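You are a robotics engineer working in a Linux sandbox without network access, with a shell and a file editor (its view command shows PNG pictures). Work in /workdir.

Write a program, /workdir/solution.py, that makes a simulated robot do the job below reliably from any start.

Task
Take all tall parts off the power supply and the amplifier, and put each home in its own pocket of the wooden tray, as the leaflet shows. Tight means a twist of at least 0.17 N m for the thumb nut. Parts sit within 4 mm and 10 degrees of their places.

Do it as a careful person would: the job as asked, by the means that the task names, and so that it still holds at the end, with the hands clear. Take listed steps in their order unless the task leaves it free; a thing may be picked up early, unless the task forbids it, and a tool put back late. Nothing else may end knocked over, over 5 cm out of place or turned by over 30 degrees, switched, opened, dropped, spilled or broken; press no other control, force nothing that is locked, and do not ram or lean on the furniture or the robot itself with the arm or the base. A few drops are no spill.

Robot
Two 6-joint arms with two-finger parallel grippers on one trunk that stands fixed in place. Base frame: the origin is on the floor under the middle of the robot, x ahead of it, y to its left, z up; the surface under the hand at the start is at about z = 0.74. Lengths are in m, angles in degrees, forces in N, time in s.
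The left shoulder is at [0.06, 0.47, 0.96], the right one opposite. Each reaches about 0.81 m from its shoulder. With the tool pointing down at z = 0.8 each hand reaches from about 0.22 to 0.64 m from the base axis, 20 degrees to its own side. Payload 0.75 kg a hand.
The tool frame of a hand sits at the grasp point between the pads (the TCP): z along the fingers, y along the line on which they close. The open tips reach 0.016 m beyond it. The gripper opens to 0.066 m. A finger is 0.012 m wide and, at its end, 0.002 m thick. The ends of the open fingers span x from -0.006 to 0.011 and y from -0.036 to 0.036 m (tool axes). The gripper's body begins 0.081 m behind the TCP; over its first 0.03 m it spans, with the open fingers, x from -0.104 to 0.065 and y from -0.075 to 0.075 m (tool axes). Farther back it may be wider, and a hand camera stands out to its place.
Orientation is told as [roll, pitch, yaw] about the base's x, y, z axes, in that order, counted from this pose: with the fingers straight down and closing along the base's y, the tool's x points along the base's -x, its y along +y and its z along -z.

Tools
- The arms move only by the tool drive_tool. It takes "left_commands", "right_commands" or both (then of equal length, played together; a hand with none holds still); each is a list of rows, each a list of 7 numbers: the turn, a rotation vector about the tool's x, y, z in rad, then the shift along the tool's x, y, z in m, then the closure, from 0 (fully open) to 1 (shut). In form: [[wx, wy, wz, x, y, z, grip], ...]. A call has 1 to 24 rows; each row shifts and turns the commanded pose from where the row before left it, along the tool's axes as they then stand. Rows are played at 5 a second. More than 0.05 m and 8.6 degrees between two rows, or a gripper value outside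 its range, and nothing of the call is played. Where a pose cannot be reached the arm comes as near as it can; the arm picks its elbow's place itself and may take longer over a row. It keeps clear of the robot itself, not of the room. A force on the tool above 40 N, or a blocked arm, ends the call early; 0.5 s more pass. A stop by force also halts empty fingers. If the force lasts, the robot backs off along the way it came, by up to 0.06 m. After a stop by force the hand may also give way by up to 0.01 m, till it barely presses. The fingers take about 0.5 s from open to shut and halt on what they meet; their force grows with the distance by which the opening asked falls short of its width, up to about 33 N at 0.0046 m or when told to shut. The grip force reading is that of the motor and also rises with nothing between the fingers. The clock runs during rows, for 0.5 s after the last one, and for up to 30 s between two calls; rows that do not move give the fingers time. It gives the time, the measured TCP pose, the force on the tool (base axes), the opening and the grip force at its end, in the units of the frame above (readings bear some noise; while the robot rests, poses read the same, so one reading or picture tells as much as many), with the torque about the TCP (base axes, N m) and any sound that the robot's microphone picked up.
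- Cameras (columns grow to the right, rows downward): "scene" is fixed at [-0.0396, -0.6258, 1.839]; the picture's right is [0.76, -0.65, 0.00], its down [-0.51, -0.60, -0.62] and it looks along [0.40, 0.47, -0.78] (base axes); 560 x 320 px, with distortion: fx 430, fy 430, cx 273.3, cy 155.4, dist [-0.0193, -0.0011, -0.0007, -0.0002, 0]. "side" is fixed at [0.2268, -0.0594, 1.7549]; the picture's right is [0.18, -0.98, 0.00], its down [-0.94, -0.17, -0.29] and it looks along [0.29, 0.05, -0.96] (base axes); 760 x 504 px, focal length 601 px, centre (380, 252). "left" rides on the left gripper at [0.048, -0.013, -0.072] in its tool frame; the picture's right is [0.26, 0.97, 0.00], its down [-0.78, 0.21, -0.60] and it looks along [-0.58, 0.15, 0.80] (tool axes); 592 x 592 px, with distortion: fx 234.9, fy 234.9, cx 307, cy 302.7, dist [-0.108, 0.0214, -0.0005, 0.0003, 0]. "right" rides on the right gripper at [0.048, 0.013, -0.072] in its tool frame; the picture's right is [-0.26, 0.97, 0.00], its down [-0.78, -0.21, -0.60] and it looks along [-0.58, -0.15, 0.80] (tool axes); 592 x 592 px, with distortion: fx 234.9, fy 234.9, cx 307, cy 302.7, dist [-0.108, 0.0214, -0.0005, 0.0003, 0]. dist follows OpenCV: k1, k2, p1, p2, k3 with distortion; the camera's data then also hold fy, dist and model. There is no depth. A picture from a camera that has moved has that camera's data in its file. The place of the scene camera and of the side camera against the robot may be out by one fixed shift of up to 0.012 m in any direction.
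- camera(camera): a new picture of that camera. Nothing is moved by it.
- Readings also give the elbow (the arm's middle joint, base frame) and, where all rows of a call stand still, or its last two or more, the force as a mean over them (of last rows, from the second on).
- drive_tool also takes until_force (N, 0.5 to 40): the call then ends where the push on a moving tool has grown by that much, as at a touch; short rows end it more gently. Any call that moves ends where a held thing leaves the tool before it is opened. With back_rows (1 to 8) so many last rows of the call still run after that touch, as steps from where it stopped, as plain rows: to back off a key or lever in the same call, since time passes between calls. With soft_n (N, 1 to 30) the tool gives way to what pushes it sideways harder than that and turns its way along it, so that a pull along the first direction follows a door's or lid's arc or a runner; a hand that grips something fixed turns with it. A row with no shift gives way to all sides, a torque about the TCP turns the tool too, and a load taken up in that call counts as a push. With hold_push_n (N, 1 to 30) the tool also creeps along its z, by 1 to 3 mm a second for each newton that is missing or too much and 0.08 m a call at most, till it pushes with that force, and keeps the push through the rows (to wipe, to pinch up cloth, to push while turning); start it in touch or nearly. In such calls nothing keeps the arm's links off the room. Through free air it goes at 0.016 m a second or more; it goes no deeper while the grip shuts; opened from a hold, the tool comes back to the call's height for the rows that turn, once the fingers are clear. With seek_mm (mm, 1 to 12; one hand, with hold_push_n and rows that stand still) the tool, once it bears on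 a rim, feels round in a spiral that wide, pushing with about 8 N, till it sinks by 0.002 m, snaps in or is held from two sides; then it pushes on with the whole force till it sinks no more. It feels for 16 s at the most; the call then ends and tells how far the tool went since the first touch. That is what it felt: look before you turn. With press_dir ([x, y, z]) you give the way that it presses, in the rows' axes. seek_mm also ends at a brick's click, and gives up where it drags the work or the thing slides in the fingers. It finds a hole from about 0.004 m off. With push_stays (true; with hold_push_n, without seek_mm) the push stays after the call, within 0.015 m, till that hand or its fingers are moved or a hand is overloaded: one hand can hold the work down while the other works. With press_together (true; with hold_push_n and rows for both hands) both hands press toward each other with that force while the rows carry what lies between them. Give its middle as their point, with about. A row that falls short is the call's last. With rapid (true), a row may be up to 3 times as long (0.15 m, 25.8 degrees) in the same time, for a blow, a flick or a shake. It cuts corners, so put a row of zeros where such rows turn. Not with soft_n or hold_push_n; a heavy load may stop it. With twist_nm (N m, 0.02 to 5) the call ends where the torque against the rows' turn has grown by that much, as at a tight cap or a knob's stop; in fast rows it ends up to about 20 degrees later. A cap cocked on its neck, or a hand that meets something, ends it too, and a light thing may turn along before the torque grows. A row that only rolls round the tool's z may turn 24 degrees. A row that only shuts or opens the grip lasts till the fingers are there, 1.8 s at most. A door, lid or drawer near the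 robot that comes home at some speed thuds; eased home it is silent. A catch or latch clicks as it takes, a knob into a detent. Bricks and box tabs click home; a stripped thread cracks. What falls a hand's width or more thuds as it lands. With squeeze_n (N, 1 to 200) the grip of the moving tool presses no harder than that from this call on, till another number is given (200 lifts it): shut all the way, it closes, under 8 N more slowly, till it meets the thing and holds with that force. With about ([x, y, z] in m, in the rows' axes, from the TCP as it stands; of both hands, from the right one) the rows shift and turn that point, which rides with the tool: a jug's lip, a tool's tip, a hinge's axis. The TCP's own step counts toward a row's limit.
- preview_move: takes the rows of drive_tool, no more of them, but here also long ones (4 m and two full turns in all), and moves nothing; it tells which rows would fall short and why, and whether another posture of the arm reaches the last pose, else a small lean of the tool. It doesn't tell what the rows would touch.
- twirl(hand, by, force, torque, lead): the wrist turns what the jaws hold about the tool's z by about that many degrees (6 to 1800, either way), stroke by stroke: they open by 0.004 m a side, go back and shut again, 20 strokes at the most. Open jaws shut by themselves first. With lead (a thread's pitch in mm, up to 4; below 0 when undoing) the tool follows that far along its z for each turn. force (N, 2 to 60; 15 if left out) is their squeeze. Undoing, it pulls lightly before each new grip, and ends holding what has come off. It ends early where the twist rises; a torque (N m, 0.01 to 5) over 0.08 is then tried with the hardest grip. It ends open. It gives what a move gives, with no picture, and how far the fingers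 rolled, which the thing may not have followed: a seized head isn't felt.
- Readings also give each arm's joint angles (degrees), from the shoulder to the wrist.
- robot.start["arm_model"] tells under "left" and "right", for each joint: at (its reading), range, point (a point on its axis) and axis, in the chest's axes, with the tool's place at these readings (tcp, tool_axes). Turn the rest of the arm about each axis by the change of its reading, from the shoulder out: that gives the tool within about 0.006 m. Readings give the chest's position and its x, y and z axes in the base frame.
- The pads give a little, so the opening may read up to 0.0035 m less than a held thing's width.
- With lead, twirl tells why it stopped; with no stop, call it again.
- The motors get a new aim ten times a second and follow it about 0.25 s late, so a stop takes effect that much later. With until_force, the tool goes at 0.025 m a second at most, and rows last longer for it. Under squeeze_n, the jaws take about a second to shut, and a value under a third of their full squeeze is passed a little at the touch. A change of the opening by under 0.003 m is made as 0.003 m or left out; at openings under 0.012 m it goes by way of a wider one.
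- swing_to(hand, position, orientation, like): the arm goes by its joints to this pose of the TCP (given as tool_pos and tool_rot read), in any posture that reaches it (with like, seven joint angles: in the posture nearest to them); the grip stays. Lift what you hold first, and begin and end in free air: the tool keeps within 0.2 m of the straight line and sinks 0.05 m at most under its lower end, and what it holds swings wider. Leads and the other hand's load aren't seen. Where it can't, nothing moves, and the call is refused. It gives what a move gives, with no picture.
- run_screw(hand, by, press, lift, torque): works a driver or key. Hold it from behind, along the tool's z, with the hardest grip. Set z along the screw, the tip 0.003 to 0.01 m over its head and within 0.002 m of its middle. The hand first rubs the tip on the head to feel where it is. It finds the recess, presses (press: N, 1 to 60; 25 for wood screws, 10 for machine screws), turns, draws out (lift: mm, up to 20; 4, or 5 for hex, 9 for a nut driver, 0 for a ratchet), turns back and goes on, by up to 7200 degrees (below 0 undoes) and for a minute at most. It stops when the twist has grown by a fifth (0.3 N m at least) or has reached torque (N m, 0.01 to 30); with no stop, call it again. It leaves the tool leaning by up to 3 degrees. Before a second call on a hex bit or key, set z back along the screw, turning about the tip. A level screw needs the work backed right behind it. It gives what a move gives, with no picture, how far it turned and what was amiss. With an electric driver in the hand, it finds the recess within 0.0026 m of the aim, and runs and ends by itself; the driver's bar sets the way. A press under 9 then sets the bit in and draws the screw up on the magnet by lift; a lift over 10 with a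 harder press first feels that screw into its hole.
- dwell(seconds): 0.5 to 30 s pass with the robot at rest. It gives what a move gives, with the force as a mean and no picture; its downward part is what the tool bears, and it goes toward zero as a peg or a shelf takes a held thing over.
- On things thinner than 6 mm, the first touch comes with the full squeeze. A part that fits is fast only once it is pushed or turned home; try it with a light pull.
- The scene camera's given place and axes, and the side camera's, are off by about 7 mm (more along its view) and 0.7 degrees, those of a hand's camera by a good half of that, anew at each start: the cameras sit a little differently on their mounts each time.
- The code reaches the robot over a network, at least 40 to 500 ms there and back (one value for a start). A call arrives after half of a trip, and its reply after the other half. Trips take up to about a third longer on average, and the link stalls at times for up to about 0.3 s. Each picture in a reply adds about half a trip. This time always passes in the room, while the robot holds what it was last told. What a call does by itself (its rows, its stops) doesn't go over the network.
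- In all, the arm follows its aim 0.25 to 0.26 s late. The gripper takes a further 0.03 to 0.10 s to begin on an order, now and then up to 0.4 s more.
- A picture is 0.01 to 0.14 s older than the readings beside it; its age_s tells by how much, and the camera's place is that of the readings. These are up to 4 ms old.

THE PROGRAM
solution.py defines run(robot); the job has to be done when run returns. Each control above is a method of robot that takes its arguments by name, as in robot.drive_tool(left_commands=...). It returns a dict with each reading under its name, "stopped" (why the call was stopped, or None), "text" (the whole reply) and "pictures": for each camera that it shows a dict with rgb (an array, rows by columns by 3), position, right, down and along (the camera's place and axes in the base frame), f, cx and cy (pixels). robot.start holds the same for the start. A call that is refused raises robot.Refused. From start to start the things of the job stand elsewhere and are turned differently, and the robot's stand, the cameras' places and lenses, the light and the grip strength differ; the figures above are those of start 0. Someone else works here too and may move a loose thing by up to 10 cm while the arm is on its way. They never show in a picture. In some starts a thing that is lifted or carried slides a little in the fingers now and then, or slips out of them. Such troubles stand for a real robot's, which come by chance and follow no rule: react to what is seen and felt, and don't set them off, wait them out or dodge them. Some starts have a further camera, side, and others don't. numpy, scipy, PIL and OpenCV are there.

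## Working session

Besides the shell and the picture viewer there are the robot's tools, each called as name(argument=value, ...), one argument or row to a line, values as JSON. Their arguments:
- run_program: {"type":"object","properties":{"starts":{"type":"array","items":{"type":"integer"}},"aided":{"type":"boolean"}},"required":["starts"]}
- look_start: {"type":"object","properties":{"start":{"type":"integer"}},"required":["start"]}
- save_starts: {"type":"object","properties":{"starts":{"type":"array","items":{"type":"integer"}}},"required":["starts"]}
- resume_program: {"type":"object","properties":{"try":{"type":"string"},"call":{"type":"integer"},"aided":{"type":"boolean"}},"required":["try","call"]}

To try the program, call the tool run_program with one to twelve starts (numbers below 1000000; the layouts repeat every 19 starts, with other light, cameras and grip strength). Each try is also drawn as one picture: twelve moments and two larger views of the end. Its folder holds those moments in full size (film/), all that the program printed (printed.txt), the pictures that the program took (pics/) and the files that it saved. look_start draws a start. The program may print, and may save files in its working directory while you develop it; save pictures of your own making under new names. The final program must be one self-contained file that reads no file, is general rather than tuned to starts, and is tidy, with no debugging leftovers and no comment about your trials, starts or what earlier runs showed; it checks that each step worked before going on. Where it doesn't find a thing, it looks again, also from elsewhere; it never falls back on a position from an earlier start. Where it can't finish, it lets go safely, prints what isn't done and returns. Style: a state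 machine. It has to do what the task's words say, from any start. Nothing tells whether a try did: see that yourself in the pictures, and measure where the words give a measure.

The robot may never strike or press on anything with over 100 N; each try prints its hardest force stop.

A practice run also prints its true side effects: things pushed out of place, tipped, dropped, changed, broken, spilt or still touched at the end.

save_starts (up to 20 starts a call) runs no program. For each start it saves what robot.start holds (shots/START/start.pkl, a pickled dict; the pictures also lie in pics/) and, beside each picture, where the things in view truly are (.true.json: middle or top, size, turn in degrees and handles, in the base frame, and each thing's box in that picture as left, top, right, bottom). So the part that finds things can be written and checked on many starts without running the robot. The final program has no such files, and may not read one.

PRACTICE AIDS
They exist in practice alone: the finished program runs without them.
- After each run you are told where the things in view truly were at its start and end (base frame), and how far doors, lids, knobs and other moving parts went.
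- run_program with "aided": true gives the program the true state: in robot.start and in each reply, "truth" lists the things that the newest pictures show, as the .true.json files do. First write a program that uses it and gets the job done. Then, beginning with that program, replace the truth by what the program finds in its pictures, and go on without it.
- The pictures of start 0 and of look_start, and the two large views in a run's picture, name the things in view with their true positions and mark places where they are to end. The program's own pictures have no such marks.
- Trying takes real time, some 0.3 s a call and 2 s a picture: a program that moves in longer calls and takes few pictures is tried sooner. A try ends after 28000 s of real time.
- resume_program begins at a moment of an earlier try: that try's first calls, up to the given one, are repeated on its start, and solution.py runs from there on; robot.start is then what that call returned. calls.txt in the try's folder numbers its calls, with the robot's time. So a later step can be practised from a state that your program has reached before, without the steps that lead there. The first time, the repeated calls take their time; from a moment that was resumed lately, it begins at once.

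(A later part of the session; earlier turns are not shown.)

```bash
cd /workdir && cat src/a_geometry.py src/b_models.py
```

```text
"""Strips the power supply and the amplifier and sorts their tall parts into the tray.

The arms' readings are some millimetres and degrees off, so the program first calibrates
each arm against what its camera sees (fingers, tray, boards) and then works in that
corrected frame.  Every part is carried by a planned grasp, directly or by way of a
put-down that both hands reach, and is looked at before and after each step.
Lengths are in metres unless a table says millimetres; poses are 4 x 4 matrices.
"""
import itertools
import math
from dataclasses import dataclass, field

import cv2
import numpy as np
from scipy.spatial import ConvexHull
from scipy.spatial.transform import Rotation

MM = 0.001
DEG = math.pi / 180
UP = np.array([0.0, 0.0, 1.0])


# ---------------------------------------------------------------- geometry

def rot_x(a):
    c, s = math.cos(a), math.sin(a)
    return np.array([[1, 0, 0], [0, c, -s], [0, s, c]])


def rot_y(a):
    c, s = math.cos(a), math.sin(a)
    return np.array([[c, 0, s], [0, 1, 0], [-s, 0, c]])


def rot_z(a):
    c, s = math.cos(a), math.sin(a)
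    return np.array([[c, -s, 0], [s, c, 0], [0, 0, 1]])


def rot_of(vector):
    return cv2.Rodrigues(np.asarray(vector, float))[0]


def rotvec_of(R):
    return Rotation.from_matrix(R).as_rotvec()


def pose(R=None, p=(0, 0, 0)):
    T = np.eye(4)
    if R is not None:
        T[:3, :3] = R
    T[:3, 3] = p
    return T


def flat_pose(x, y, z, yaw):
    return pose(rot_z(yaw), (x, y, z))


def inv(T):
    return pose(T[:3, :3].T, -T[:3, :3].T @ T[:3, 3])


def apply(T, points):
    return points @ T[:3, :3].T + T[:3, 3]


def shifted(T, by):
    return pose(T[:3, :3], T[:3, 3] + by)


def raised(T, height):
    return shifted(T, UP * height)


def step_of(twist):
    """The small pose given by three shifts and a rotation vector."""
    return pose(rot_of(twist[3:]), twist[:3])


def twist_of(T):
    return np.r_[T[:3, 3], rotvec_of(T[:3, :3])]


def between(A, B, share):
    turn = rotvec_of(B[:3, :3] @ A[:3, :3].T)
    return pose(rot_of(turn * share) @ A[:3, :3], A[:3, 3] + (B[:3, 3] - A[:3, 3]) * share)


def gap_between(A, B):
    """Distance and angle between two poses."""
    cosine = (np.sum(A[:3, :3] * B[:3, :3]) - 1) / 2
    return np.linalg.norm(A[:3, 3] - B[:3, 3]), math.acos(min(1.0, max(-1.0, cosine)))


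def yaw_of(T):
    return math.atan2(T[1, 0], T[0, 0])


def tilt_of(T):
    return math.acos(min(1.0, max(-1.0, T[2, 2])))


def wrapped(angle, period=2 * math.pi):
    return (angle + period / 2) % period - period / 2


def unit(v):
    return v / (np.linalg.norm(v, axis=-1, keepdims=True) + 1e-12)


FINGERS_DOWN = np.diag([-1.0, 1.0, -1.0])


def tool_rotation(yaw, lean):
    """Fingers down, their tips leaning toward the heading yaw; they close level."""
    return rot_z(yaw) @ rot_y(-lean) @ FINGERS_DOWN


class Convex:
    """A convex body, for hiding edges and for keeping clear of things."""

    def __init__(self, points):
        hull = ConvexHull(points)
        self.corners = np.asarray(points, float)[hull.vertices]
        planes = hull.equations[np.unique(hull.equations.round(5), axis=0, return_index=True)[1]]
        self.normals, self.offsets = planes[:, :3], planes[:, 3]

    def distance(self, points):
        """A lower bound of each point's distance; below zero inside."""
        return (points @ self.normals.T + self.offsets).max(-1)

    def hides(self, eye, points, margin):
        """Which points have this body, grown by the margin, between them and the eye."""
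        at_eye = self.normals @ eye + self.offsets - margin
        rate = (points - eye) @ self.normals.T
        rate[np.abs(rate) < 1e-12] = 1e-12
        crossing = -at_eye / rate
        enter = np.where(rate < 0, crossing, 0).max(1)
        leave = np.where(rate > 0, crossing, 1).min(1)
        return enter < leave


# ---------------------------------------------------------------- arm kinematics

HANDS = ("left", "right")
SIDE = {"left": 1, "right": -1}
OTHER = {"left": "right", "right": "left"}
UPPER_ARM = np.array([0.05955, 0.0, 0.3])
FOREARM = 0.3
HAND_LENGTH = 0.1998
FULL_GAP = 0.066


def arm_frames(q):
    """Elbow, wrist and the rotations of forearm, wrist and tool, seen from the shoulder."""
    upper = rot_z(q[0]) @ rot_y(q[1])
    fore = upper @ rot_y(q[2])
    rolled = fore @ rot_z(q[3])
    elbow = upper @ UPPER_ARM
    return elbow, elbow + fore[:, 2] * FOREARM, fore, rolled, rolled @ rot_y(q[4]) @ rot_z(q[5])


def forward(q):
    _, wrist, _, _, R = arm_frames(q)
    return pose(R, wrist + R[:, 2] * HAND_LENGTH)


def backward(T):
    """Joint angles (waist, shoulder, elbow, roll, pitch, spin) with the elbow up, for one pose or many."""
    wx, wy, wz = np.moveaxis(T[..., :3, 3] - T[..., :3, 2] * HAND_LENGTH, -1, 0)
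    upper, crook = np.linalg.norm(UPPER_ARM), math.atan2(UPPER_ARM[0], UPPER_ARM[2])
    bend = np.arccos(np.clip((wx ** 2 + wy ** 2 + wz ** 2 - upper ** 2 - FOREARM ** 2) / (2 * upper * FOREARM),
                             -1, 0.998))
    slope = np.arctan2(np.hypot(wx, wy), wz) - np.arctan2(FOREARM * np.sin(bend), upper + FOREARM * np.cos(bend))
    waist = np.arctan2(wy, wx)
    rx, ry, rz = np.moveaxis(T[..., :3, :3], (-2, -1), (0, 1))
    outward, y = np.cos(waist) * rx + np.sin(waist) * ry, np.cos(waist) * ry - np.sin(waist) * rx
    c, s = np.cos(slope + bend), np.sin(slope + bend)
    x, z = c * outward - s * rz, s * outward + c * rz
    return np.stack([waist, slope - crook, bend + crook, np.arctan2(y[2], x[2]),
                     np.arccos(np.clip(z[2], -1, 1)), np.arctan2(z[1], -z[0])], -1)


def gravity_torques(q):
    """About what the arm's own weight puts on each joint, in N m."""
    elbow, wrist, fore, rolled, R = arm_frames(q)
    hand = 0.8 * (R[:, 2] * 0.09 - R[:, 0] * 0.015)
    beyond_elbow = hand + 1.15 * (wrist - elbow)
    beyond_shoulder = beyond_elbow + 2.06 * elbow

    def about(moment, axis):
        return 9.81 * (moment[0] * axis[1] - moment[1] * axis[0])

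    return np.array([0, about(beyond_shoulder, fore[:, 1]), about(beyond_elbow, fore[:, 1]),
                     about(hand, fore[:, 2]), about(hand, rolled[:, 1]), 0])


def camera_mount(hand):
    """Where the hand's camera is meant to sit in the tool frame."""
    s = SIDE[hand]
    along = unit(np.array([-0.576, 0.153 * s, 0.803]))
    right = unit(np.array([along[1], -along[0], 0]))
    return pose(np.c_[right, np.cross(along, right), along], (0.048, -0.013 * s, -0.072))


# ---------------------------------------------------------------- shapes of things

@dataclass
class Edges:
    """Sample points on edges.  sense is +1 where the side that 'out' points to is the
    lighter one, -1 where it is the darker one and 0 where that isn't known."""
    at: np.ndarray
    along: np.ndarray
    out: np.ndarray
    sense: np.ndarray

    def __len__(self):
        return len(self.at)

    def __getitem__(self, which):
        return Edges(self.at[which], self.along[which], self.out[which], self.sense[which])


def joined(edges):
    return Edges(*(np.concatenate([getattr(e, name) for e in edges])
                   for name in ("at", "along", "out", "sense")))


def line_edge(a, b, out, sense, step):
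    """Ends and step in millimetres, as in all the shapes below."""
    a, b = np.array(a, float), np.array(b, float)
    n = max(1, round(np.linalg.norm(b - a) / step))
    share = (np.arange(n)[:, None] + 0.5) / n
    return Edges((a + (b - a) * share) * MM, np.tile(unit(b - a), (n, 1)),
                 np.tile(unit(np.array(out, float)), (n, 1)), np.full(n, sense))


def rectangle_edge(x, y, width, depth, z, sense, step):
    corners = [(x + a * width / 2, y + b * depth / 2, z) for a, b in ((1, -1), (1, 1), (-1, 1), (-1, -1))]
    outs = ((1, 0, 0), (0, 1, 0), (-1, 0, 0), (0, -1, 0))
    return joined([line_edge(corners[i], corners[(i + 1) % 4], outs[i], sense, step) for i in range(4)])


def radials(n):
    angle = (np.arange(n) + 0.5) * 2 * math.pi / n
    return np.c_[np.cos(angle), np.sin(angle), np.zeros(n)]


def circle_edge(x, y, radius, z, sense, step):
    out = radials(max(8, round(2 * math.pi * radius / step)))
    return Edges((out * radius + (x, y, z)) * MM, np.cross(UP, out), out, np.full(len(out), sense))


def box_corners(xs, ys, zs):
    return np.array(list(itertools.product(xs, ys, zs)), float) * MM


class Box:
    """A combed box has fins, so that its edges along y don't show."""

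    def __init__(self, width, depth, low, high, x=0, y=0, combed=False):
        self.ways = (0, 2) if combed else (0, 1, 2)
        self.middle = np.array([x, y, (low + high) / 2])
        self.half = np.array([width, depth, high - low]) / 2
        self.body = Convex(box_corners(*np.c_[self.middle - self.half, self.middle + self.half]))

    def edges(self, eye, step):
        found, axes = [], np.eye(3)
        for k, a, b in itertools.product(self.ways, (1, -1), (1, -1)):
            u, v, w = axes[(k + 1) % 3] * a, axes[(k + 2) % 3] * b, axes[k] * self.half
            middle = self.middle + (u + v) * self.half
            if max((eye / MM - middle) @ u, (eye / MM - middle) @ v) > 0:
                found.append(line_edge(middle - w, middle + w, u + v, 0, step))
        return found


class Cylinder:
    def __init__(self, radius, low, high, x=0, y=0):
        self.radius, self.low, self.high, self.axis = radius, low, high, np.array([x, y, 0])
        ring = radials(16) * radius + self.axis
        self.body = Convex(np.r_[ring + UP * low, ring + UP * high] * MM)

    def edges(self, eye, step):
        found = []
        for z, face in ((self.low, -1), (self.high, 1)):
            rim = circle_edge(*self.axis[:2], self.radius, z, 0, step)
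            found.append(rim[(((eye - rim.at) * rim.out).sum(1) > 0) | ((eye[2] / MM - z) * face > 0)])
        x, y, _ = eye / MM - self.axis
        if math.hypot(x, y) > self.radius:
            for s in (1, -1):
                out = rot_z(math.atan2(y, x) + s * math.acos(self.radius / math.hypot(x, y)))[:, 0]
                foot = self.axis + out * self.radius
                found.append(line_edge(foot + UP * self.low, foot + UP * self.high, out, 0, step))
        return found


class Ring:
    """A torus lying flat."""

    def __init__(self, outer, height):
        self.tube, self.radius = height / 2, outer - height / 2
        self.body = Convex(np.concatenate([
            radials(16) * (self.radius + self.tube * math.cos(a)) + UP * self.tube * (1 + math.sin(a))
            for a in np.array([-90, -45, 0, 45, 90]) * DEG]) * MM)

    def edges(self, eye, step):
        radial = radials(round(2 * math.pi * (self.radius + self.tube) / step))
        core = radial * self.radius + UP * self.tube
        to_eye = eye / MM - core
        a, b = (to_eye * radial).sum(1), to_eye[:, 2]
        spread = np.arccos(np.minimum(1, self.tube / np.hypot(a, b)))
        angle = np.arctan2(b, a) - spread * np.sign(eye[2] / MM - self.tube)
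        out = radial * np.cos(angle)[:, None] + UP * np.sin(angle)[:, None]
        at = core + out * self.tube
        return [Edges(at * MM, unit(np.cross(out, eye / MM - at)), out, np.zeros(len(at), int))]


EDGE_STEP = 2.0


class Shape:
    """A rigid thing: solids, and marks that are seen on them from above."""

    def __init__(self, solids=(), marks=()):
        self.solids = solids
        self.marks = [joined(marks)] if marks else []
        self.bodies = [solid.body for solid in solids]

    def edges(self, eye):
        found = [m[eye[2] > m.at[:, 2]] for m in self.marks]
        for solid in self.solids:
            own = joined(solid.edges(eye, EDGE_STEP))
            for body in self.bodies:
                if body is not solid.body:
                    own = own[~body.hides(eye, own.at, -0.2 * MM)]
            found.append(own)
        return joined(found)


class Outline:
    """Edges that look the same from everywhere."""

    def __init__(self, edges):
        self.lines = joined(edges)

    def edges(self, eye):
        return self.lines


def finger_shape(gap):
    """The outline of both fingers in the tool frame."""
    lines = (((8.09, 2.74, 14), (13.93, 15.08, -15), (1, 1, 0)),
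             ((-2.97, 0.23, 12), (-25.19, 6.4, -48), (-1, -1, 0)),
             ((6, -0.07, 15.1), (-1.5, -0.07, 15.1), (0, -1, 1)))
    half = np.array([0, gap / MM / 2, 0])
    return Outline([line_edge((a + half) * flip, (b + half) * flip, out * flip, 1, 2.0)
                    for a, b, out in lines for flip in np.array([(1, 1, 1), (1, -1, 1)])])


# A finger in slices from its tip back: z, the span in x, the span in y beyond the half gap.
FINGER_SLICES = ((15.6, (-2, 8), (0, 2.4)), (-15, (-13, 14), (3, 15.1)), (-40, (-22.5, 21), (5.5, 26)),
                 (-52, (-26, 27.5), (6.5, 26)), (-81, (-25, 22), (7, 26)))
FINGER_BODIES = {s: [Convex(np.concatenate([box_corners(xs, np.array(ys) * s, [z]) for z, xs, ys in pair]))
                     for pair in (FINGER_SLICES[:3], FINGER_SLICES[2:])] for s in (1, -1)}
FINGER_TIP = np.array([3, 0, 15.6]) * MM

TABLE_Z = 0.74
TRAY_SIZE = (440, 160, 12)
TRAY_Z = TABLE_Z + TRAY_SIZE[2] * MM
POCKET_DEPTH = 6 * MM
BOARD_Z = TABLE_Z + 6.6 * MM

# Pockets in the tray's frame (x along it from the copper end, y away from the labels).
POCKETS = {
    "transformer": [(-186, 35.5, 44, 37)],
    "choke": [(-132, 35.6, 33, 27), (-84, 35.6, 33, 27)],
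    "wide coil": [(-186, -26.3, 49.2, 49.2)],
    "narrow coil": [(-132, -26.2, 37.3, 37.3), (-84, -26.2, 37.3, 37.3)],
    "cover": [(-20, 43.8, 57, 51)],
    "nut": [(-20, -6.1, 18, 18), (-20, -43, 18, 18)],
    "brace": [(39, 8, 21, 123)],
    "long block": [(80, 8, 21, 59), (118, 8, 21, 59)],
    "fat capacitor": [(158, 44, 25, 25), (158, 3, 25, 25)],
    "short block": [(158, -40, 19, 23)],
    "slim capacitor": [(196, 30, 16, 16), (196, -14, 16, 16)],
}
ALL_POCKETS = [pocket for pockets in POCKETS.values() for pocket in pockets]

# The flat chips of each board, which serve as landmarks.
CHIPS = {
    "supply": [(6.7, 75.2, 25.7, 26.4), (-21.5, 75.4, 13.3, 6.9), (53.7, 39.5, 10.1, 5.2), (8.5, 7.7, 13.6, 6.5),
               (35.5, -30.6, 13.5, 4.4), (61.7, -50.2, 12.1, 4.7), (-26.7, -68.1, 16.3, 6.0),
               (17.8, -67.3, 18.7, 18.7), (15.5, -88.7, 13.7, 5.8)],
    "amplifier": [(-27.0, 61.1, 16.3, 8.1), (30.3, 66.0, 15.3, 6.9), (-26.5, 37.8, 22.1, 22.5), (7.2, 44.1, 17.3, 6.9),
                  (43.4, 12.5, 15.5, 7.0), (-26.8, -5.8, 8.9, 5.6), (14.4, -6.7, 10.0, 5.3),
                  (-27.1, -40.2, 12.6, 4.5), (-9.6, -78.4, 24.2, 24.1)],
}
BOARD_SIZE = (163, 203)
BOARD_OF = {"left": "supply", "right": "amplifier"}


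def board_shape(name):
    chips = [rectangle_edge(*chip, 1.2, 1, 2.5) for chip in CHIPS[name]]
    pads = [circle_edge(70.3 * a, 90 * b, 3.4, 0, -1, 2) for a in (1, -1) for b in (1, -1)]
    return Shape(marks=chips + pads)


LANDMARKS = {
    "tray": Shape(marks=[rectangle_edge(*pocket, 0, 1, 4.5) for pocket in ALL_POCKETS]),
    "supply": board_shape("supply"),
    "amplifier": board_shape("amplifier"),
}
LANDMARK_Z = {"tray": TRAY_Z, "supply": BOARD_Z, "amplifier": BOARD_Z}



def cooling_block(width, length, height, fins):
    pitch = (length - 1.8) / (fins - 1)
    marks = []
    for k, s in itertools.product(range(fins - 1), (1, -1)):
        a, b = (k * pitch + 1.8 - length / 2, (k + 1) * pitch - length / 2)
        marks += [line_edge((s * 2.2, a, height), (s * width / 2, a, height), (0, 1, 0), -1, 3.5),
                  line_edge((s * 2.2, b, height), (s * width / 2, b, height), (0, -1, 0), -1, 3.5),
                  line_edge((s * 2.2, a, height), (s * 2.2, b, height), (s, 0, 0), -1, 2.5)]
    return Shape([Box(width, length, 0, height, combed=True)], marks)


@dataclass
class Kind:
    """A sort of part.  Each grip is (heading of the tool, width, height of the pinch), in
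    degrees and millimetres; a round part has one grip, which holds for any heading."""
    name: str
    step: int
    size: tuple
    shape: Shape
    grips: tuple
    symmetry: int

    @property
    def round(self):
        return self.symmetry == 0


KINDS = {kind.name: kind for kind in (
    Kind("cover", 2, (54, 48, 43),
         Shape([Box(54, 48, 0, 43)], [rectangle_edge(x, y, 2.8, 11, 43, 1, 2.8)
                                      for x in (-21, -14, 14, 21) for y in (-12.3, 12.3)]),
         ((0, 48, 30), (90, 54, 30)), 2),
    Kind("nut", 2, (25, 25, 17.5),
         Shape([Cylinder(7.5, 0, 8.6), Cylinder(12.4, 8.6, 17.5)], [circle_edge(0, 0, 3.2, 17.5, 1, 1.5)]),
         ((0, 25, 13),), 0),
    Kind("brace", 2, (18, 120, 8), Shape([Box(18, 120, 0, 8)]), ((90, 18, 6.5),), 2),
    Kind("narrow coil", 3, (33, 33, 14), Shape([Ring(16, 14.5)]), ((0, 33, 8),), 0),
    Kind("wide coil", 3, (45, 45, 18), Shape([Ring(22, 17.8)]), ((0, 45, 9.5),), 0),
    Kind("choke", 3, (30, 24, 27), Shape([Box(30, 11.4, 0, 26), Box(21, 24, 3.5, 22.8)]), ((90, 30, 16),), 1),
    Kind("transformer", 3, (41, 34, 34), Shape([Box(41, 15, 0, 34), Box(28.5, 34, 4.5, 29.5)]),
         ((90, 41, 21),), 1),
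    Kind("slim capacitor", 4, (13, 13, 25),
         Shape([Cylinder(6.5, 0, 25)], [circle_edge(0, 0, 4.9, 25.4, -1, 1.5)]), ((0, 13, 17),), 0),
    Kind("fat capacitor", 4, (22, 22, 36),
         Shape([Cylinder(11, 0, 36)], [circle_edge(0, 0, 8.1, 36.4, -1, 1.5)]), ((0, 22, 25),), 0),
    Kind("short block", 4, (16, 20, 24), cooling_block(16, 18.9, 24, 4), ((90, 16, 16), (0, 20, 16)), 2),
    Kind("long block", 4, (18, 56, 34), cooling_block(18, 54.6, 34, 9), ((90, 18, 24), (0, 56, 24)), 2),
)}

# Where the parts sit on their boards: kind, x, y and the height of the foot.
SEATS = {
    "supply": [("nut", -38, 50, 50.4), ("nut", -38, -50, 50.4), ("brace", -38, 0, 42.4), ("wide coil", 45, 0, 0),
               ("choke", 45, 68, 0), ("choke", 45, -68, 0), ("transformer", -38, 0, 0)],
    "amplifier": [("narrow coil", -54, -68, 0), ("narrow coil", 54, -68, 0), ("slim capacitor", -54, -11, 0),
                  ("slim capacitor", 54, -11, 0), ("fat capacitor", 0, 16, 0), ("fat capacitor", 0, 70, 0),
                  ("short block", 0, -45, 0), ("long block", -54, 56, 0), ("long block", 54, 56, 0)],
}

# The leaflet leans back from its lower edge, which runs along y.
LEAFLET_CORNERS = [(0, -212, 0), (0, 212, 0), (141, 212, 266), (141, -212, 266)]
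LEAFLET = Outline([line_edge(LEAFLET_CORNERS[i], LEAFLET_CORNERS[(i + 1) % 4], out, -1, 8)
                   for i, out in enumerate(((-0.5, 0, -1), (0, 1, 0), (0.5, 0, 1), (0, -1, 0)))])


def outline_points(xs, ys, z, step):
    return rectangle_edge(np.mean(xs), np.mean(ys), xs[1] - xs[0], ys[1] - ys[0], z, 0, step).at


def finger_points():
    """Points on the finger on the +y side, with y counted from the half gap."""
    slices = np.array([(z, *xs, *ys) for z, xs, ys in FINGER_SLICES[::-1]])
    points = []
    for z in (15.6, 12, 8, 3, -3, -9, -15, -23, -32, -42, -52, -66):
        x0, x1, y0, y1 = (np.interp(z, slices[:, 0], slices[:, k]) for k in (1, 2, 3, 4))
        points += [(x, y1, z) for x in np.linspace(x0, x1, 3 if z > -20 else 5)] + [(x0, y0, z), (x1, y0, z)]
    return np.array(points) * MM


FINGER_POINTS = finger_points()
BODY_POINTS = np.concatenate(
    [outline_points((-37, 37), (-75, 75), z, 12) for z in (-81, -111)]
    + [outline_points((-104, -45), (-25, 25), z, 12) for z in (-81, -125)]
    + [outline_points((40, 66), (-25, 25), z, 10) for z in (-68, -90)]
    + [outline_points((-45, 45), (-45, 45), z, 25) for z in (-160, -230)])
```

```bash
cd /workdir && cat src/c_vision.py src/d_arm.py
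```

```text
# ---------------------------------------------------------------- fitting shapes to pictures

class View:
    """A picture with its lens; 'pose' is the camera's place in the world."""

    def __init__(self, picture):
        self.rgb = picture["rgb"]
        self.focal = np.array([picture["f"], picture.get("fy", picture["f"])])
        self.centre = np.array([picture["cx"], picture["cy"]])
        self.dist = np.asarray(picture.get("dist", np.zeros(5)), float)
        axes = np.array([picture["right"], picture["down"], picture["along"]]).T
        self.pose = pose(Rotation.from_matrix(axes).as_matrix(), picture["position"])
        self.size = np.array(self.rgb.shape[1::-1])
        self.image = self.rgb.astype(np.float32)
        self.fingers = []
        self._slopes = {}

    def pixels(self, points):
        """Pixels of points that are given in the camera's frame."""
        depth = np.maximum(points[..., 2], 1e-3)
        x, y = np.clip(points[..., 0] / depth, -3, 3), np.clip(points[..., 1] / depth, -3, 3)
        k1, k2, p1, p2 = self.dist[:4]
        r2 = x * x + y * y
        k = 1 + r2 * (k1 + k2 * r2)
        return np.stack([x * k + 2 * p1 * x * y + p2 * (r2 + 2 * x * x),
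                         y * k + 2 * p2 * x * y + p1 * (r2 + 2 * y * y)], -1) * self.focal + self.centre

    def project(self, points):
        return self.pixels(apply(inv(self.pose), points))

    def inside(self, pixels, border=4):
        return ((pixels > border) & (pixels < self.size - 1 - border)).all(-1)

    def sample(self, pixels):
        pixels = pixels.astype(np.float32)
        return cv2.remap(self.image, pixels[..., 0], pixels[..., 1], cv2.INTER_LINEAR,
                         borderMode=cv2.BORDER_REPLICATE)

    def slopes(self, blur):
        """Gradients of the log colours, as [row, column, channel, x or y]."""
        if blur not in self._slopes:
            soft = cv2.GaussianBlur(np.log(self.image + DARK), (0, 0), blur)
            self._slopes[blur] = np.stack([cv2.Sobel(soft, -1, 1, 0), cv2.Sobel(soft, -1, 0, 1)], -1) * blur / 3.2
        return self._slopes[blur]

    def visible(self, shape, T, bodies):
        """The edges of a shape at pose T that neither the fingers nor these bodies hide."""
        edges = shape.edges(apply(inv(T), self.pose[:3, 3]))
        in_camera = apply(inv(self.pose) @ T, edges.at)
        edges = edges[(in_camera[:, 2] > 0.02) & self.inside(self.pixels(in_camera))]
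        for body, place, margin in list(self.fingers) + list(bodies):
            back = inv(place)
            edges = edges[~body.hides(apply(back, self.pose[:3, 3]), apply(back @ T, edges.at), margin)]
        return edges

    def traces(self, edges, T):
        """Pixels of the edges at pose T, and their normals in the picture."""
        M = inv(self.pose) @ T
        at = self.pixels(apply(M, edges.at))
        along = unit(self.pixels(apply(M, edges.at + edges.along * 1e-4)) - at)
        normal = np.c_[-along[:, 1], along[:, 0]]
        outward = self.pixels(apply(M, edges.at + edges.out * 1e-4)) - at
        return at, normal * np.where((outward * normal).sum(1) < 0, -1, 1)[:, None]

    def rates(self, edges, T, normal):
        """Pixels that each edge moves along its normal per twist of the shape in its own frame."""
        M = inv(self.pose) @ T
        points = apply(M, edges.at)
        at = self.pixels(points)
        slope = np.stack([((self.pixels(points + d * 1e-5) - at) * normal).sum(1) for d in np.eye(3)], 1) / 1e-5
        slope = slope @ M[:3, :3]
        return np.c_[slope, np.cross(edges.at, slope)]

    def nearest_edges(self, at, normal, sense, reach):
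        """Offset along each normal to the likeliest edge, and that edge's contrast."""
        s = np.arange(-reach - 1.5, reach + 1.6, 0.5)
        line = at[:, None] + normal[:, None] * s[None, :, None]
        along = np.c_[normal[:, 1], -normal[:, 0]][:, None]
        colours = sum(self.sample(line + along * k) for k in (-1.2, 0, 1.2)) / 3
        change = colours[:, 2:] - colours[:, :-2]
        strength = np.where(sense[:, None] == 0, np.sqrt((change ** 2).mean(2)), change.mean(2) * sense[:, None])
        contrast = strength / (colours[:, 1:-1].mean(2) + DARK)
        before, here, after = strength[:, :-2], strength[:, 1:-1], strength[:, 2:]
        contrast, s = contrast[:, 1:-1], s[2:-2]
        merit = np.where((here >= before) & (here > after) & (contrast > FAINT),
                         contrast / (contrast + 0.1 + 1e-3 * (contrast < 0)) * np.exp(-(s / reach) ** 2), 0)
        row, best = np.arange(len(at)), merit.argmax(1)
        a, b, c = before[row, best], here[row, best], after[row, best]
        offset = s[best] + 0.25 * np.clip((a - c) / np.minimum(a - 2 * b + c, -1e-6), -1, 1)
        return offset, np.where(merit[row, best] > 0, contrast[row, best], 0)


DARK = 12.0
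FAINT = 0.02
EDGE_NOISE = 0.9


@dataclass
class Fit:
    pose: np.ndarray
    support: float
    count: int
    information: np.ndarray


def spread_of(shift, turn):
    """Columns: how far a pose may be out, as twists in its own frame."""
    return np.diag(np.r_[np.broadcast_to(shift, 3), np.broadcast_to(turn, 3)])


def refine(sights, shape, guess, spread, start=None, reaches=(4, 3, 2, 2)):
    """Draws a shape onto the edges of the (view, hiding bodies) pairs in sights."""
    z = np.zeros(spread.shape[1]) if start is None else start.copy()
    information, support, count = np.zeros((6, 6)), 0.0, 0
    for reach in reaches:
        T = guess @ step_of(spread @ z)
        found = []
        for view, bodies in sights:
            edges = view.visible(shape, T, bodies)
            if len(edges):
                at, normal = view.traces(edges, T)
                found.append((view.rates(edges, T, normal), *view.nearest_edges(at, normal, edges.sense, reach)))
        if not found:
            break
        rates, offset, contrast = (np.concatenate(x) for x in zip(*found))
        J, trust, move = rates @ spread, contrast / (contrast + 0.04), np.zeros(len(z))
        for width in (0.6, 0.4, 0.3, 0.25):
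            weight = trust / (1 + ((offset - J @ move) / (reach * width)) ** 2) ** 2 / EDGE_NOISE ** 2
            move = np.linalg.solve(J.T @ (J * weight[:, None]) + np.eye(len(z)), J.T @ (weight * offset) - z)
        z += move
        information = rates.T @ (rates * weight[:, None])
        support, count = np.mean(trust * np.exp(-((offset - J @ move) / 0.8) ** 2)), len(offset)
    return Fit(guess @ step_of(spread @ z), float(support), count, information)


def edge_scores(view, edges, normal, poses, blur):
    """How well the edges lie on the picture's gradients, for each of many poses."""
    M = (inv(view.pose) @ poses).astype(np.float32)
    at = view.pixels(edges.at.astype(np.float32) @ M[:, :3, :3].transpose(0, 2, 1) + M[:, None, :3, 3])
    cell = np.clip(at + 0.5, 0, view.size - 1).astype(np.int32)
    slopes = view.slopes(blur)[cell[..., 1], cell[..., 0]]
    across = slopes[..., 0] * normal[..., 0, None] + slopes[..., 1] * normal[..., 1, None]
    strength = np.where(edges.sense == 0, np.sqrt((across ** 2).mean(-1)), across.mean(-1) * edges.sense)
    total = np.sqrt((slopes ** 2).sum(-1).mean(-1))
    return (strength * np.abs(strength) / (total * (total + 0.12) + 1e-9) * view.inside(at)).mean(1)


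def search(sights, shape, guess, spread, tries=4):
    """The best fit within about three spreads of the guess."""
    view, bodies = sights[0]
    edges = view.visible(shape, guess, bodies)
    if len(edges) < 12:
        return Fit(guess, 0.0, 0, np.zeros((6, 6)))
    edges = edges[::math.ceil(len(edges) / 130)]
    _, normal = view.traces(edges, guess)
    _, sizes, ways = np.linalg.svd(view.rates(edges, guess, normal) @ spread / math.sqrt(len(edges)), False)
    pitch = 1.5
    while np.prod(2 * np.floor(2.8 * sizes / pitch) + 1) > 20000:
        pitch *= 1.15
    grid = np.stack(np.meshgrid(*(np.arange(-n, n + 1) * pitch / max(size, 1e-9)
                                  for size, n in zip(sizes, np.floor(2.8 * sizes / pitch)))), -1)
    grid = grid.reshape(-1, len(sizes))
    grid = grid[np.linalg.norm(grid, axis=1) < 3.2]
    twists = grid @ ways @ spread.T
    steps = np.tile(np.eye(4), (len(grid), 1, 1))
    steps[:, :3, :3], steps[:, :3, 3] = Rotation.from_rotvec(twists[:, 3:]).as_matrix(), twists[:, :3]
    blur = max(1.0, round(pitch * 1.5) / 2)
    scores = np.concatenate([edge_scores(view, edges, normal, guess @ steps[i:i + 1000], blur)
                             for i in range(0, len(grid), 1000)])
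    scores -= 0.002 * (grid ** 2).sum(1)
    reaches = [r for r in (14, 9, 6, 4) if r < 2.7 * pitch] + [3, 2, 2]
    fits = []
    while len(fits) < tries and scores.max() > -1:
        best = grid[scores.argmax()]
        scores[np.linalg.norm((grid - best) * sizes, axis=1) < 1.8 * pitch] = -2
        fits.append(refine(sights, shape, guess, spread, best @ ways, reaches))
    return max(fits, key=lambda fit: fit.support * min(1, fit.count / (0.8 * max(f.count for f in fits) + 1)))


def sweep(view, bodies, shape, attitudes, middle, size, pitch, count):
    """The likeliest places of a shape, in any of these attitudes, on a level patch of the bench."""
    tile = 16 * pitch
    offsets = (np.arange(16) - 7.5) * pitch
    steps = np.zeros((256, 4, 4))
    steps[:, :2, 3] = list(itertools.product(offsets, offsets))
    xs, ys = ((np.arange(n) - (n - 1) / 2) * tile for n in np.ceil(np.array(size) / tile))
    found = []
    for x, y, attitude in itertools.product(xs, ys, attitudes):
        T = shifted(attitude, middle + np.array([x, y, 0]))
        distance = np.linalg.norm(T[:3, 3] - view.pose[:3, 3])
        if not view.inside(view.project(T[:3, 3]), -40):
            continue
        edges = shape.edges(apply(inv(T), view.pose[:3, 3]))
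        edges = edges[::math.ceil(len(edges) / 110)]
        blur = max(1.0, round(1.2 * view.focal[0] * pitch / distance) / 2)
        scores = edge_scores(view, edges, view.traces(edges, T)[1], T + steps, blur)
        found.append((scores.max(), T + steps[scores.argmax()]))
    best = []
    for _, T in sorted(found, key=lambda entry: -entry[0]):
        if all(np.any(np.greater(gap_between(T, other), (3 * pitch, 20 * DEG))) for other in best):
            if len(view.visible(shape, T, bodies)) > 0.5 * len(shape.edges(apply(inv(T), view.pose[:3, 3]))):
                best.append(T)
                if len(best) == count:
                    break
    return best


def overhead(view, middle, size, pitch):
    """The level plane through middle as seen from above: x to the right, y downward."""
    xs, ys = ((np.arange(round(extent / pitch)) + 0.5) * pitch - extent / 2 for extent in size)
    points = np.stack(np.broadcast_arrays(xs[None, :], ys[:, None], 0.0), -1) + middle
    return view.sample(view.project(points)), points


def plan_drawing(name, yaw, pitch):
    """A rough coloured plan of the tray or a board, lying on the bench, with a weight for each cell."""
    width, depth = TRAY_SIZE[:2] if name == "tray" else BOARD_SIZE
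    if name == "tray":
        patches = [((0, 0, width, depth), (190, 145, 95)), ((-138, -69, 160, 18), (190, 75, 40)),
                   ((2, -69, 112, 18), (55, 85, 120)), ((140, -69, 156, 18), (200, 200, 195))]
        patches += [(pocket, (60, 56, 52)) for pocket in ALL_POCKETS]
    else:
        patches = [((0, 0, width, depth), (140, 135, 125)),
                   ((0, 0, width - 11, depth - 11), (135, 95, 40) if name == "supply" else (30, 105, 50))]
        patches += [(chip, (50, 48, 48)) for chip in CHIPS[name]]
    outline = (0, 0, width + 30, depth + 30)
    half = np.ceil(np.abs(rot_z(yaw)[:2, :2]) @ outline[2:] * MM / 2 / pitch).astype(int)
    xs, ys = (np.arange(-n, n + 1) * pitch / MM for n in half)
    local = np.stack(np.broadcast_arrays(xs[None, :], ys[:, None]), -1) @ rot_z(yaw)[:2, :2]

    def covered(patch):
        return np.clip(0.5 + (np.array(patch[2:]) / 2 - np.abs(local - patch[:2])) * MM / pitch, 0, 1).prod(-1)

    drawing = np.full(local.shape[:2] + (3,), 112.0)
    for patch, colour in patches:
        drawing += (np.array(colour) - drawing) * covered(patch)[..., None]
    return drawing.astype(np.float32), covered(outline).astype(np.float32)


def opponent_colours(image):
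    """Lightness and two hue channels that a colour cast only shifts."""
    r, g, b = np.log(image + DARK).transpose(2, 0, 1)
    return [(r + g + b) / 6, r - g, (r + g) / 2 - b]


def match_plan(view, name, middle, size, yaws, pitch=4 * MM):
    """Where on the bench the plan of the tray or a board fits a view best: (score, pose)."""
    image, points = overhead(view, np.array([*middle, LANDMARK_Z[name]]), size, pitch)
    channels, best = opponent_colours(image), (-1.0, None)
    for yaw in yaws:
        drawing, weight = plan_drawing(name, yaw, pitch)
        weight /= weight.sum()
        product = variance = norm = 0
        for seen, drawn in zip(channels, opponent_colours(drawing)):
            drawn = drawn - (drawn * weight).sum()
            product = product + cv2.filter2D(seen, -1, drawn * weight)
            variance = variance + cv2.filter2D(seen ** 2, -1, weight) - cv2.filter2D(seen, -1, weight) ** 2
            norm += (drawn ** 2 * weight).sum()
        score = product / np.sqrt(norm * (np.maximum(variance, 0) + 0.2 * norm))
        cell = np.unravel_index(score.argmax(), score.shape)
        if score[cell] > best[0]:
            best = float(score[cell]), pose(rot_z(yaw), points[cell])
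    return best


# ---------------------------------------------------------------- calibration

class Calibration:
    """A Kalman filter over the arms' errors and the places of tray and boards.

    Of each arm it holds the joints' offsets, their give under the arm's weight, the
    shoulder's pose and the camera's pose on the hand; of each landmark x, y and yaw.
    """
    ARM_SPREAD = np.r_[np.array([1.3, 1, 1, 3, 2.5, 3.5]) * DEG, np.array([0.03, 0.15, 0.2, 0.2]) * DEG,
                       [3 * MM] * 3, [0.3 * DEG] * 2, [4.5 * MM] * 3, [0.55 * DEG] * 3]
    USUAL_GIVE = np.array([0, -0.1, -0.4, -0.1]) * DEG
    SLACK = np.diag(np.r_[[0.3 * MM] * 3, [0.1 * DEG] * 3] ** 2)

    def __init__(self, shoulders):
        self.shoulders = shoulders
        n = len(self.ARM_SPREAD)
        self.slots = {hand: np.arange(n) + n * i for i, hand in enumerate(HANDS)}
        self.slots.update({name: np.arange(3) + 2 * n + 3 * i for i, name in enumerate(LANDMARKS)})
        self.x = np.zeros(2 * n + 3 * len(LANDMARKS))
        self.P = np.diag(np.r_[self.ARM_SPREAD, self.ARM_SPREAD, np.ones(3 * len(LANDMARKS))] ** 2)
        self.prior, self.history = (self.x.copy(), self.P.copy()), []

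    def set_landmark(self, name, T, shift, turn):
        """Forgets what was known of a landmark's place."""
        slot = self.slots[name]
        for x, P in ((self.x, self.P), self.prior):
            x[slot] = T[0, 3], T[1, 3], yaw_of(T)
            P[slot, :] = P[:, slot] = 0
            P[slot, slot] = shift ** 2, shift ** 2, turn ** 2

    def loosen(self, name, shift, turn):
        slot = self.slots[name]
        self.P[slot, slot] += shift ** 2, shift ** 2, turn ** 2

    def landmark(self, name, x=None):
        u, v, yaw = (self.x if x is None else x)[self.slots[name]]
        return flat_pose(u, v, LANDMARK_Z[name], yaw)

    def shoulder(self, hand, x=None):
        own = (self.x if x is None else x)[self.slots[hand]]
        return pose(rot_x(own[13]) @ rot_y(own[14]), self.shoulders[hand] + own[10:13])

    def joint_errors(self, hand, q, x=None):
        own = (self.x if x is None else x)[self.slots[hand]]
        return own[:6] + np.r_[0, own[6:10] + self.USUAL_GIVE, 0] * gravity_torques(q)

    def tool(self, hand, q, x=None):
        """The tool's true pose at these joint readings."""
        return self.shoulder(hand, x) @ forward(q + self.joint_errors(hand, q, x))

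    def joints(self, hand, T):
        """The joint readings at which the tool truly stands at T."""
        q = backward(inv(self.shoulder(hand)) @ T)
        return q - self.joint_errors(hand, q - self.x[self.slots[hand][:6]])

    def mount(self, hand, x=None):
        return camera_mount(hand) @ step_of((self.x if x is None else x)[self.slots[hand][15:]])

    def sighting(self, hand, q, name, x):
        """The pose of a landmark, or of the fingers, in the camera's frame."""
        if name == "fingers":
            return inv(self.mount(hand, x))
        return inv(self.tool(hand, q, x) @ self.mount(hand, x)) @ self.landmark(name, x)

    def linearised(self, hand, q, name, x):
        """The sighting, and its rates as twists of the camera."""
        seen = self.sighting(hand, q, name, x)
        rates = np.zeros((6, len(x)))
        for i in np.r_[self.slots[hand], self.slots.get(name, [])].astype(int):
            nudged = x.copy()
            nudged[i] += 1e-6
            D = self.sighting(hand, q, name, nudged) @ inv(seen)
            rates[:, i] = np.r_[D[:3, 3], D[2, 1], D[0, 2], D[1, 0]] / 1e-6
        return seen, rates

    def expect(self, hand, q, name):
        """The expected sighting, and its spread in the landmark's own frame."""
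        seen, rates = self.linearised(hand, q, name, self.x)
        carry = adjoint(inv(seen))
        return seen, carry @ np.linalg.cholesky(rates @ self.P @ rates.T + self.SLACK)

    def learn(self, hand, q, name, seen, information):
        carry = adjoint(seen)
        noise = carry @ np.linalg.inv(information + np.eye(6) * 25) @ carry.T
        entry = hand, q, name, seen, noise + self.SLACK * (0.1 if name == "fingers" else 1)
        self.history.append(entry)
        self.update(entry, self.x.copy())

    def update(self, entry, about):
        hand, q, name, seen, noise = entry
        expected, H = self.linearised(hand, q, name, about)
        gain = self.P @ H.T @ np.linalg.inv(H @ self.P @ H.T + noise)
        self.x = self.x + gain @ (twist_of(seen @ inv(expected)) - H @ (self.x - about))
        keep = np.eye(len(self.x)) - gain @ H
        self.P = keep @ self.P @ keep.T + gain @ noise @ gain.T

    def reconsider(self):
        """Goes over the sightings so far again, linearised about the present estimate."""
        about = self.x.copy()
        self.x, self.P = self.prior[0].copy(), self.prior[1].copy()
        for entry in self.history:
            self.update(entry, about)


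def adjoint(T):
    """Carries a twist from T's own frame into the frame that T is given in."""
    R = T[:3, :3]
    return np.block([[R, np.cross(T[:3, 3], R.T).T], [np.zeros((3, 3)), R]])


# ---------------------------------------------------------------- driving an arm

class Trouble(Exception):
    """A step didn't work."""


def usual_lag(q, way):
    """How far each joint rests from its command after moving this way, for its friction."""
    load = gravity_torques(q)[1]
    forth = (-0.15, 0.3 + 0.12 * (load - 8.3), -0.05, -0.2, -0.2, -0.2)
    back = (0.17, 2.3 + 0.27 * (load - 7), 0.8, 0.15, 0.2, 0.2)
    return np.where(way > 0, forth, back) * DEG


def subdivided(a, b, shift, turn):
    """Joint angles from a to b, in steps that move the tool no farther than this."""
    marks = [forward(a + (b - a) * share) for share in np.linspace(0, 1, 7)]
    n = max(1, math.ceil(6 * max(max(np.divide(gap_between(A, B), (shift, turn))) for A, B in zip(marks, marks[1:]))))
    return [a + (b - a) * (k + 1) / n for k in range(n)]


class Arm:
    """Drives one arm to true poses, making up for its joints' offsets and friction."""
    AT_REST = np.array([0.02, 0.02, 0.04, 0.12, 0.12, 0.2]) * DEG
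    LEARNING = np.array([0.3, 0.6, 0.4, 0.1, 0.1, 0.1])

    def __init__(self, robot, hand, calibration):
        self.robot, self.hand, self.calibration = robot, hand, calibration
        self.shoulder = pose(None, calibration.shoulders[hand])
        self.closure, self.command, self.known = 0.0, None, False
        self.way, self.bias = np.ones(6), {1: np.zeros(6), -1: np.zeros(6)}
        self.take(robot.start)
        camera = View(robot.start["pictures"][hand]).pose
        self.given_mount = inv(self.shoulder @ forward(self.q)) @ camera

    def take(self, reply):
        turn = Rotation.from_euler("xyz", reply[self.hand + "_tool_rot"], degrees=True).as_matrix()
        self.q = backward(inv(self.shoulder) @ pose(turn @ FINGERS_DOWN, reply[self.hand + "_tool_pos"]))
        self.gap = reply[self.hand + "_finger_gap"]
        self.force = np.array(reply[self.hand + "_ft_force"])
        self.reply = reply

    @property
    def tool(self):
        return self.calibration.tool(self.hand, self.q)

    def joints(self, T):
        return self.calibration.joints(self.hand, T)

    def picture(self):
        view = View(self.robot.camera(camera=self.hand)["pictures"][self.hand])
        self.q = view.q = backward(inv(self.shoulder) @ view.pose @ inv(self.given_mount))
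        view.hand, view.gap = self.hand, self.gap
        self.place_view(view)
        return view

    def place_view(self, view):
        view.tool = self.calibration.tool(self.hand, view.q)
        view.pose = view.tool @ self.calibration.mount(self.hand)
        view.fingers = [(body, view.tool @ pose(None, (0, s * view.gap / 2, 0)), 1.5 * MM)
                        for s in (1, -1) for body in FINGER_BODIES[s]]

    def lag(self, q):
        return usual_lag(q, self.way) + np.where(self.way > 0, self.bias[1], self.bias[-1])

    def neutral(self):
        """The command under which the arm is least apt to creep from where it stands."""
        return self.q - sum(usual_lag(self.q, np.full(6, way)) + self.bias[way] for way in (1, -1)) / 2

    def regain_command(self):
        """Gives the arm a known command again, about where it stands; for free air only."""
        command = self.neutral()
        T, s = self.shoulder @ forward(command), -SIDE[self.hand]
        like = np.array([s * command[0], command[1], 0, command[2], s * command[3], command[4], s * command[5]])
        angles = Rotation.from_matrix(T[:3, :3] @ FINGERS_DOWN).as_euler("xyz", degrees=True)
        self.take(self.robot.swing_to(hand=self.hand, position=T[:3, 3].tolist(), orientation=angles.tolist(),
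                                      like=(like / DEG).tolist()))
        self.command, self.known = command, True

    def lose_command(self):
        self.command, self.known = self.q - self.lag(self.q), False

    def play(self, commands, **options):
        """Plays one row for each set of commanded joint angles."""
        rows, before = [], self.command
        for command in commands:
            for q in subdivided(before, command, 0.048, 8.3 * DEG):
                twist = twist_of(inv(forward(before)) @ forward(q))
                rows.append([*twist[3:].tolist(), *twist[:3].tolist(), self.closure])
                before = q
        for part in np.array_split(rows, math.ceil(len(rows) / 24)):
            reply = self.robot.drive_tool(**{self.hand + "_commands": part.tolist()}, **options)
            self.take(reply)
            if reply["stopped"]:
                self.lose_command()
                raise Trouble(f"the {self.hand} arm was stopped: {reply['stopped']}")
        self.command = before

    def follow(self, path, free=True):
        """Follows joint angles, commanding each joint as far ahead as its friction holds it back.
        In free air the lag that is left is learnt."""
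        commands, command, reached, moved = [], self.command, self.q, np.zeros(6, bool)
        for q in path:
            moving = np.abs(q - reached) > self.AT_REST
            self.way = np.where(moving, np.sign(q - reached), self.way)
            if not commands:
                commands.append(np.where(moving, reached - self.lag(reached), command))
            command = np.where(moving, q - self.lag(q), command)
            reached, moved = np.where(moving, q, reached), moved | moving
            commands.append(command)
        self.play(commands + [command] * 2)
        if free:
            surprise = np.clip(self.q - self.command - self.lag(self.q), -0.6 * DEG, 0.6 * DEG)
            for way in (1, -1):
                self.bias[way] += surprise * self.LEARNING * (moved & (self.way == way))

    def line(self, start, goal, step):
        n = max(1, math.ceil(max(np.divide(gap_between(start, goal), (step, 6 * DEG)))))
        return [self.joints(between(start, goal, (k + 1) / n)) for k in range(n)]

    def move(self, goal, step=0.012, free=True):
        self.follow(self.line(self.tool, goal, step), free)

    def miss(self, goal, point):
        """Where a point that rides with the tool is, less where it should be."""
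        return apply(self.tool, point) - apply(goal, point)

    def settle(self, goal, point, across, height, tries=4):
        for _ in range(tries):
            miss = self.miss(goal, point)
            if np.linalg.norm(miss[:2]) < across and abs(miss[2]) < height:
                return
            self.move(goal)

    def open(self, gap):
        self.closure = float(np.clip(1 - gap / FULL_GAP, 0, 1))
        self.play([self.neutral()])

    def shut(self, squeeze):
        self.closure = 1.0
        self.play([self.neutral()] * 2, squeeze_n=squeeze)
```

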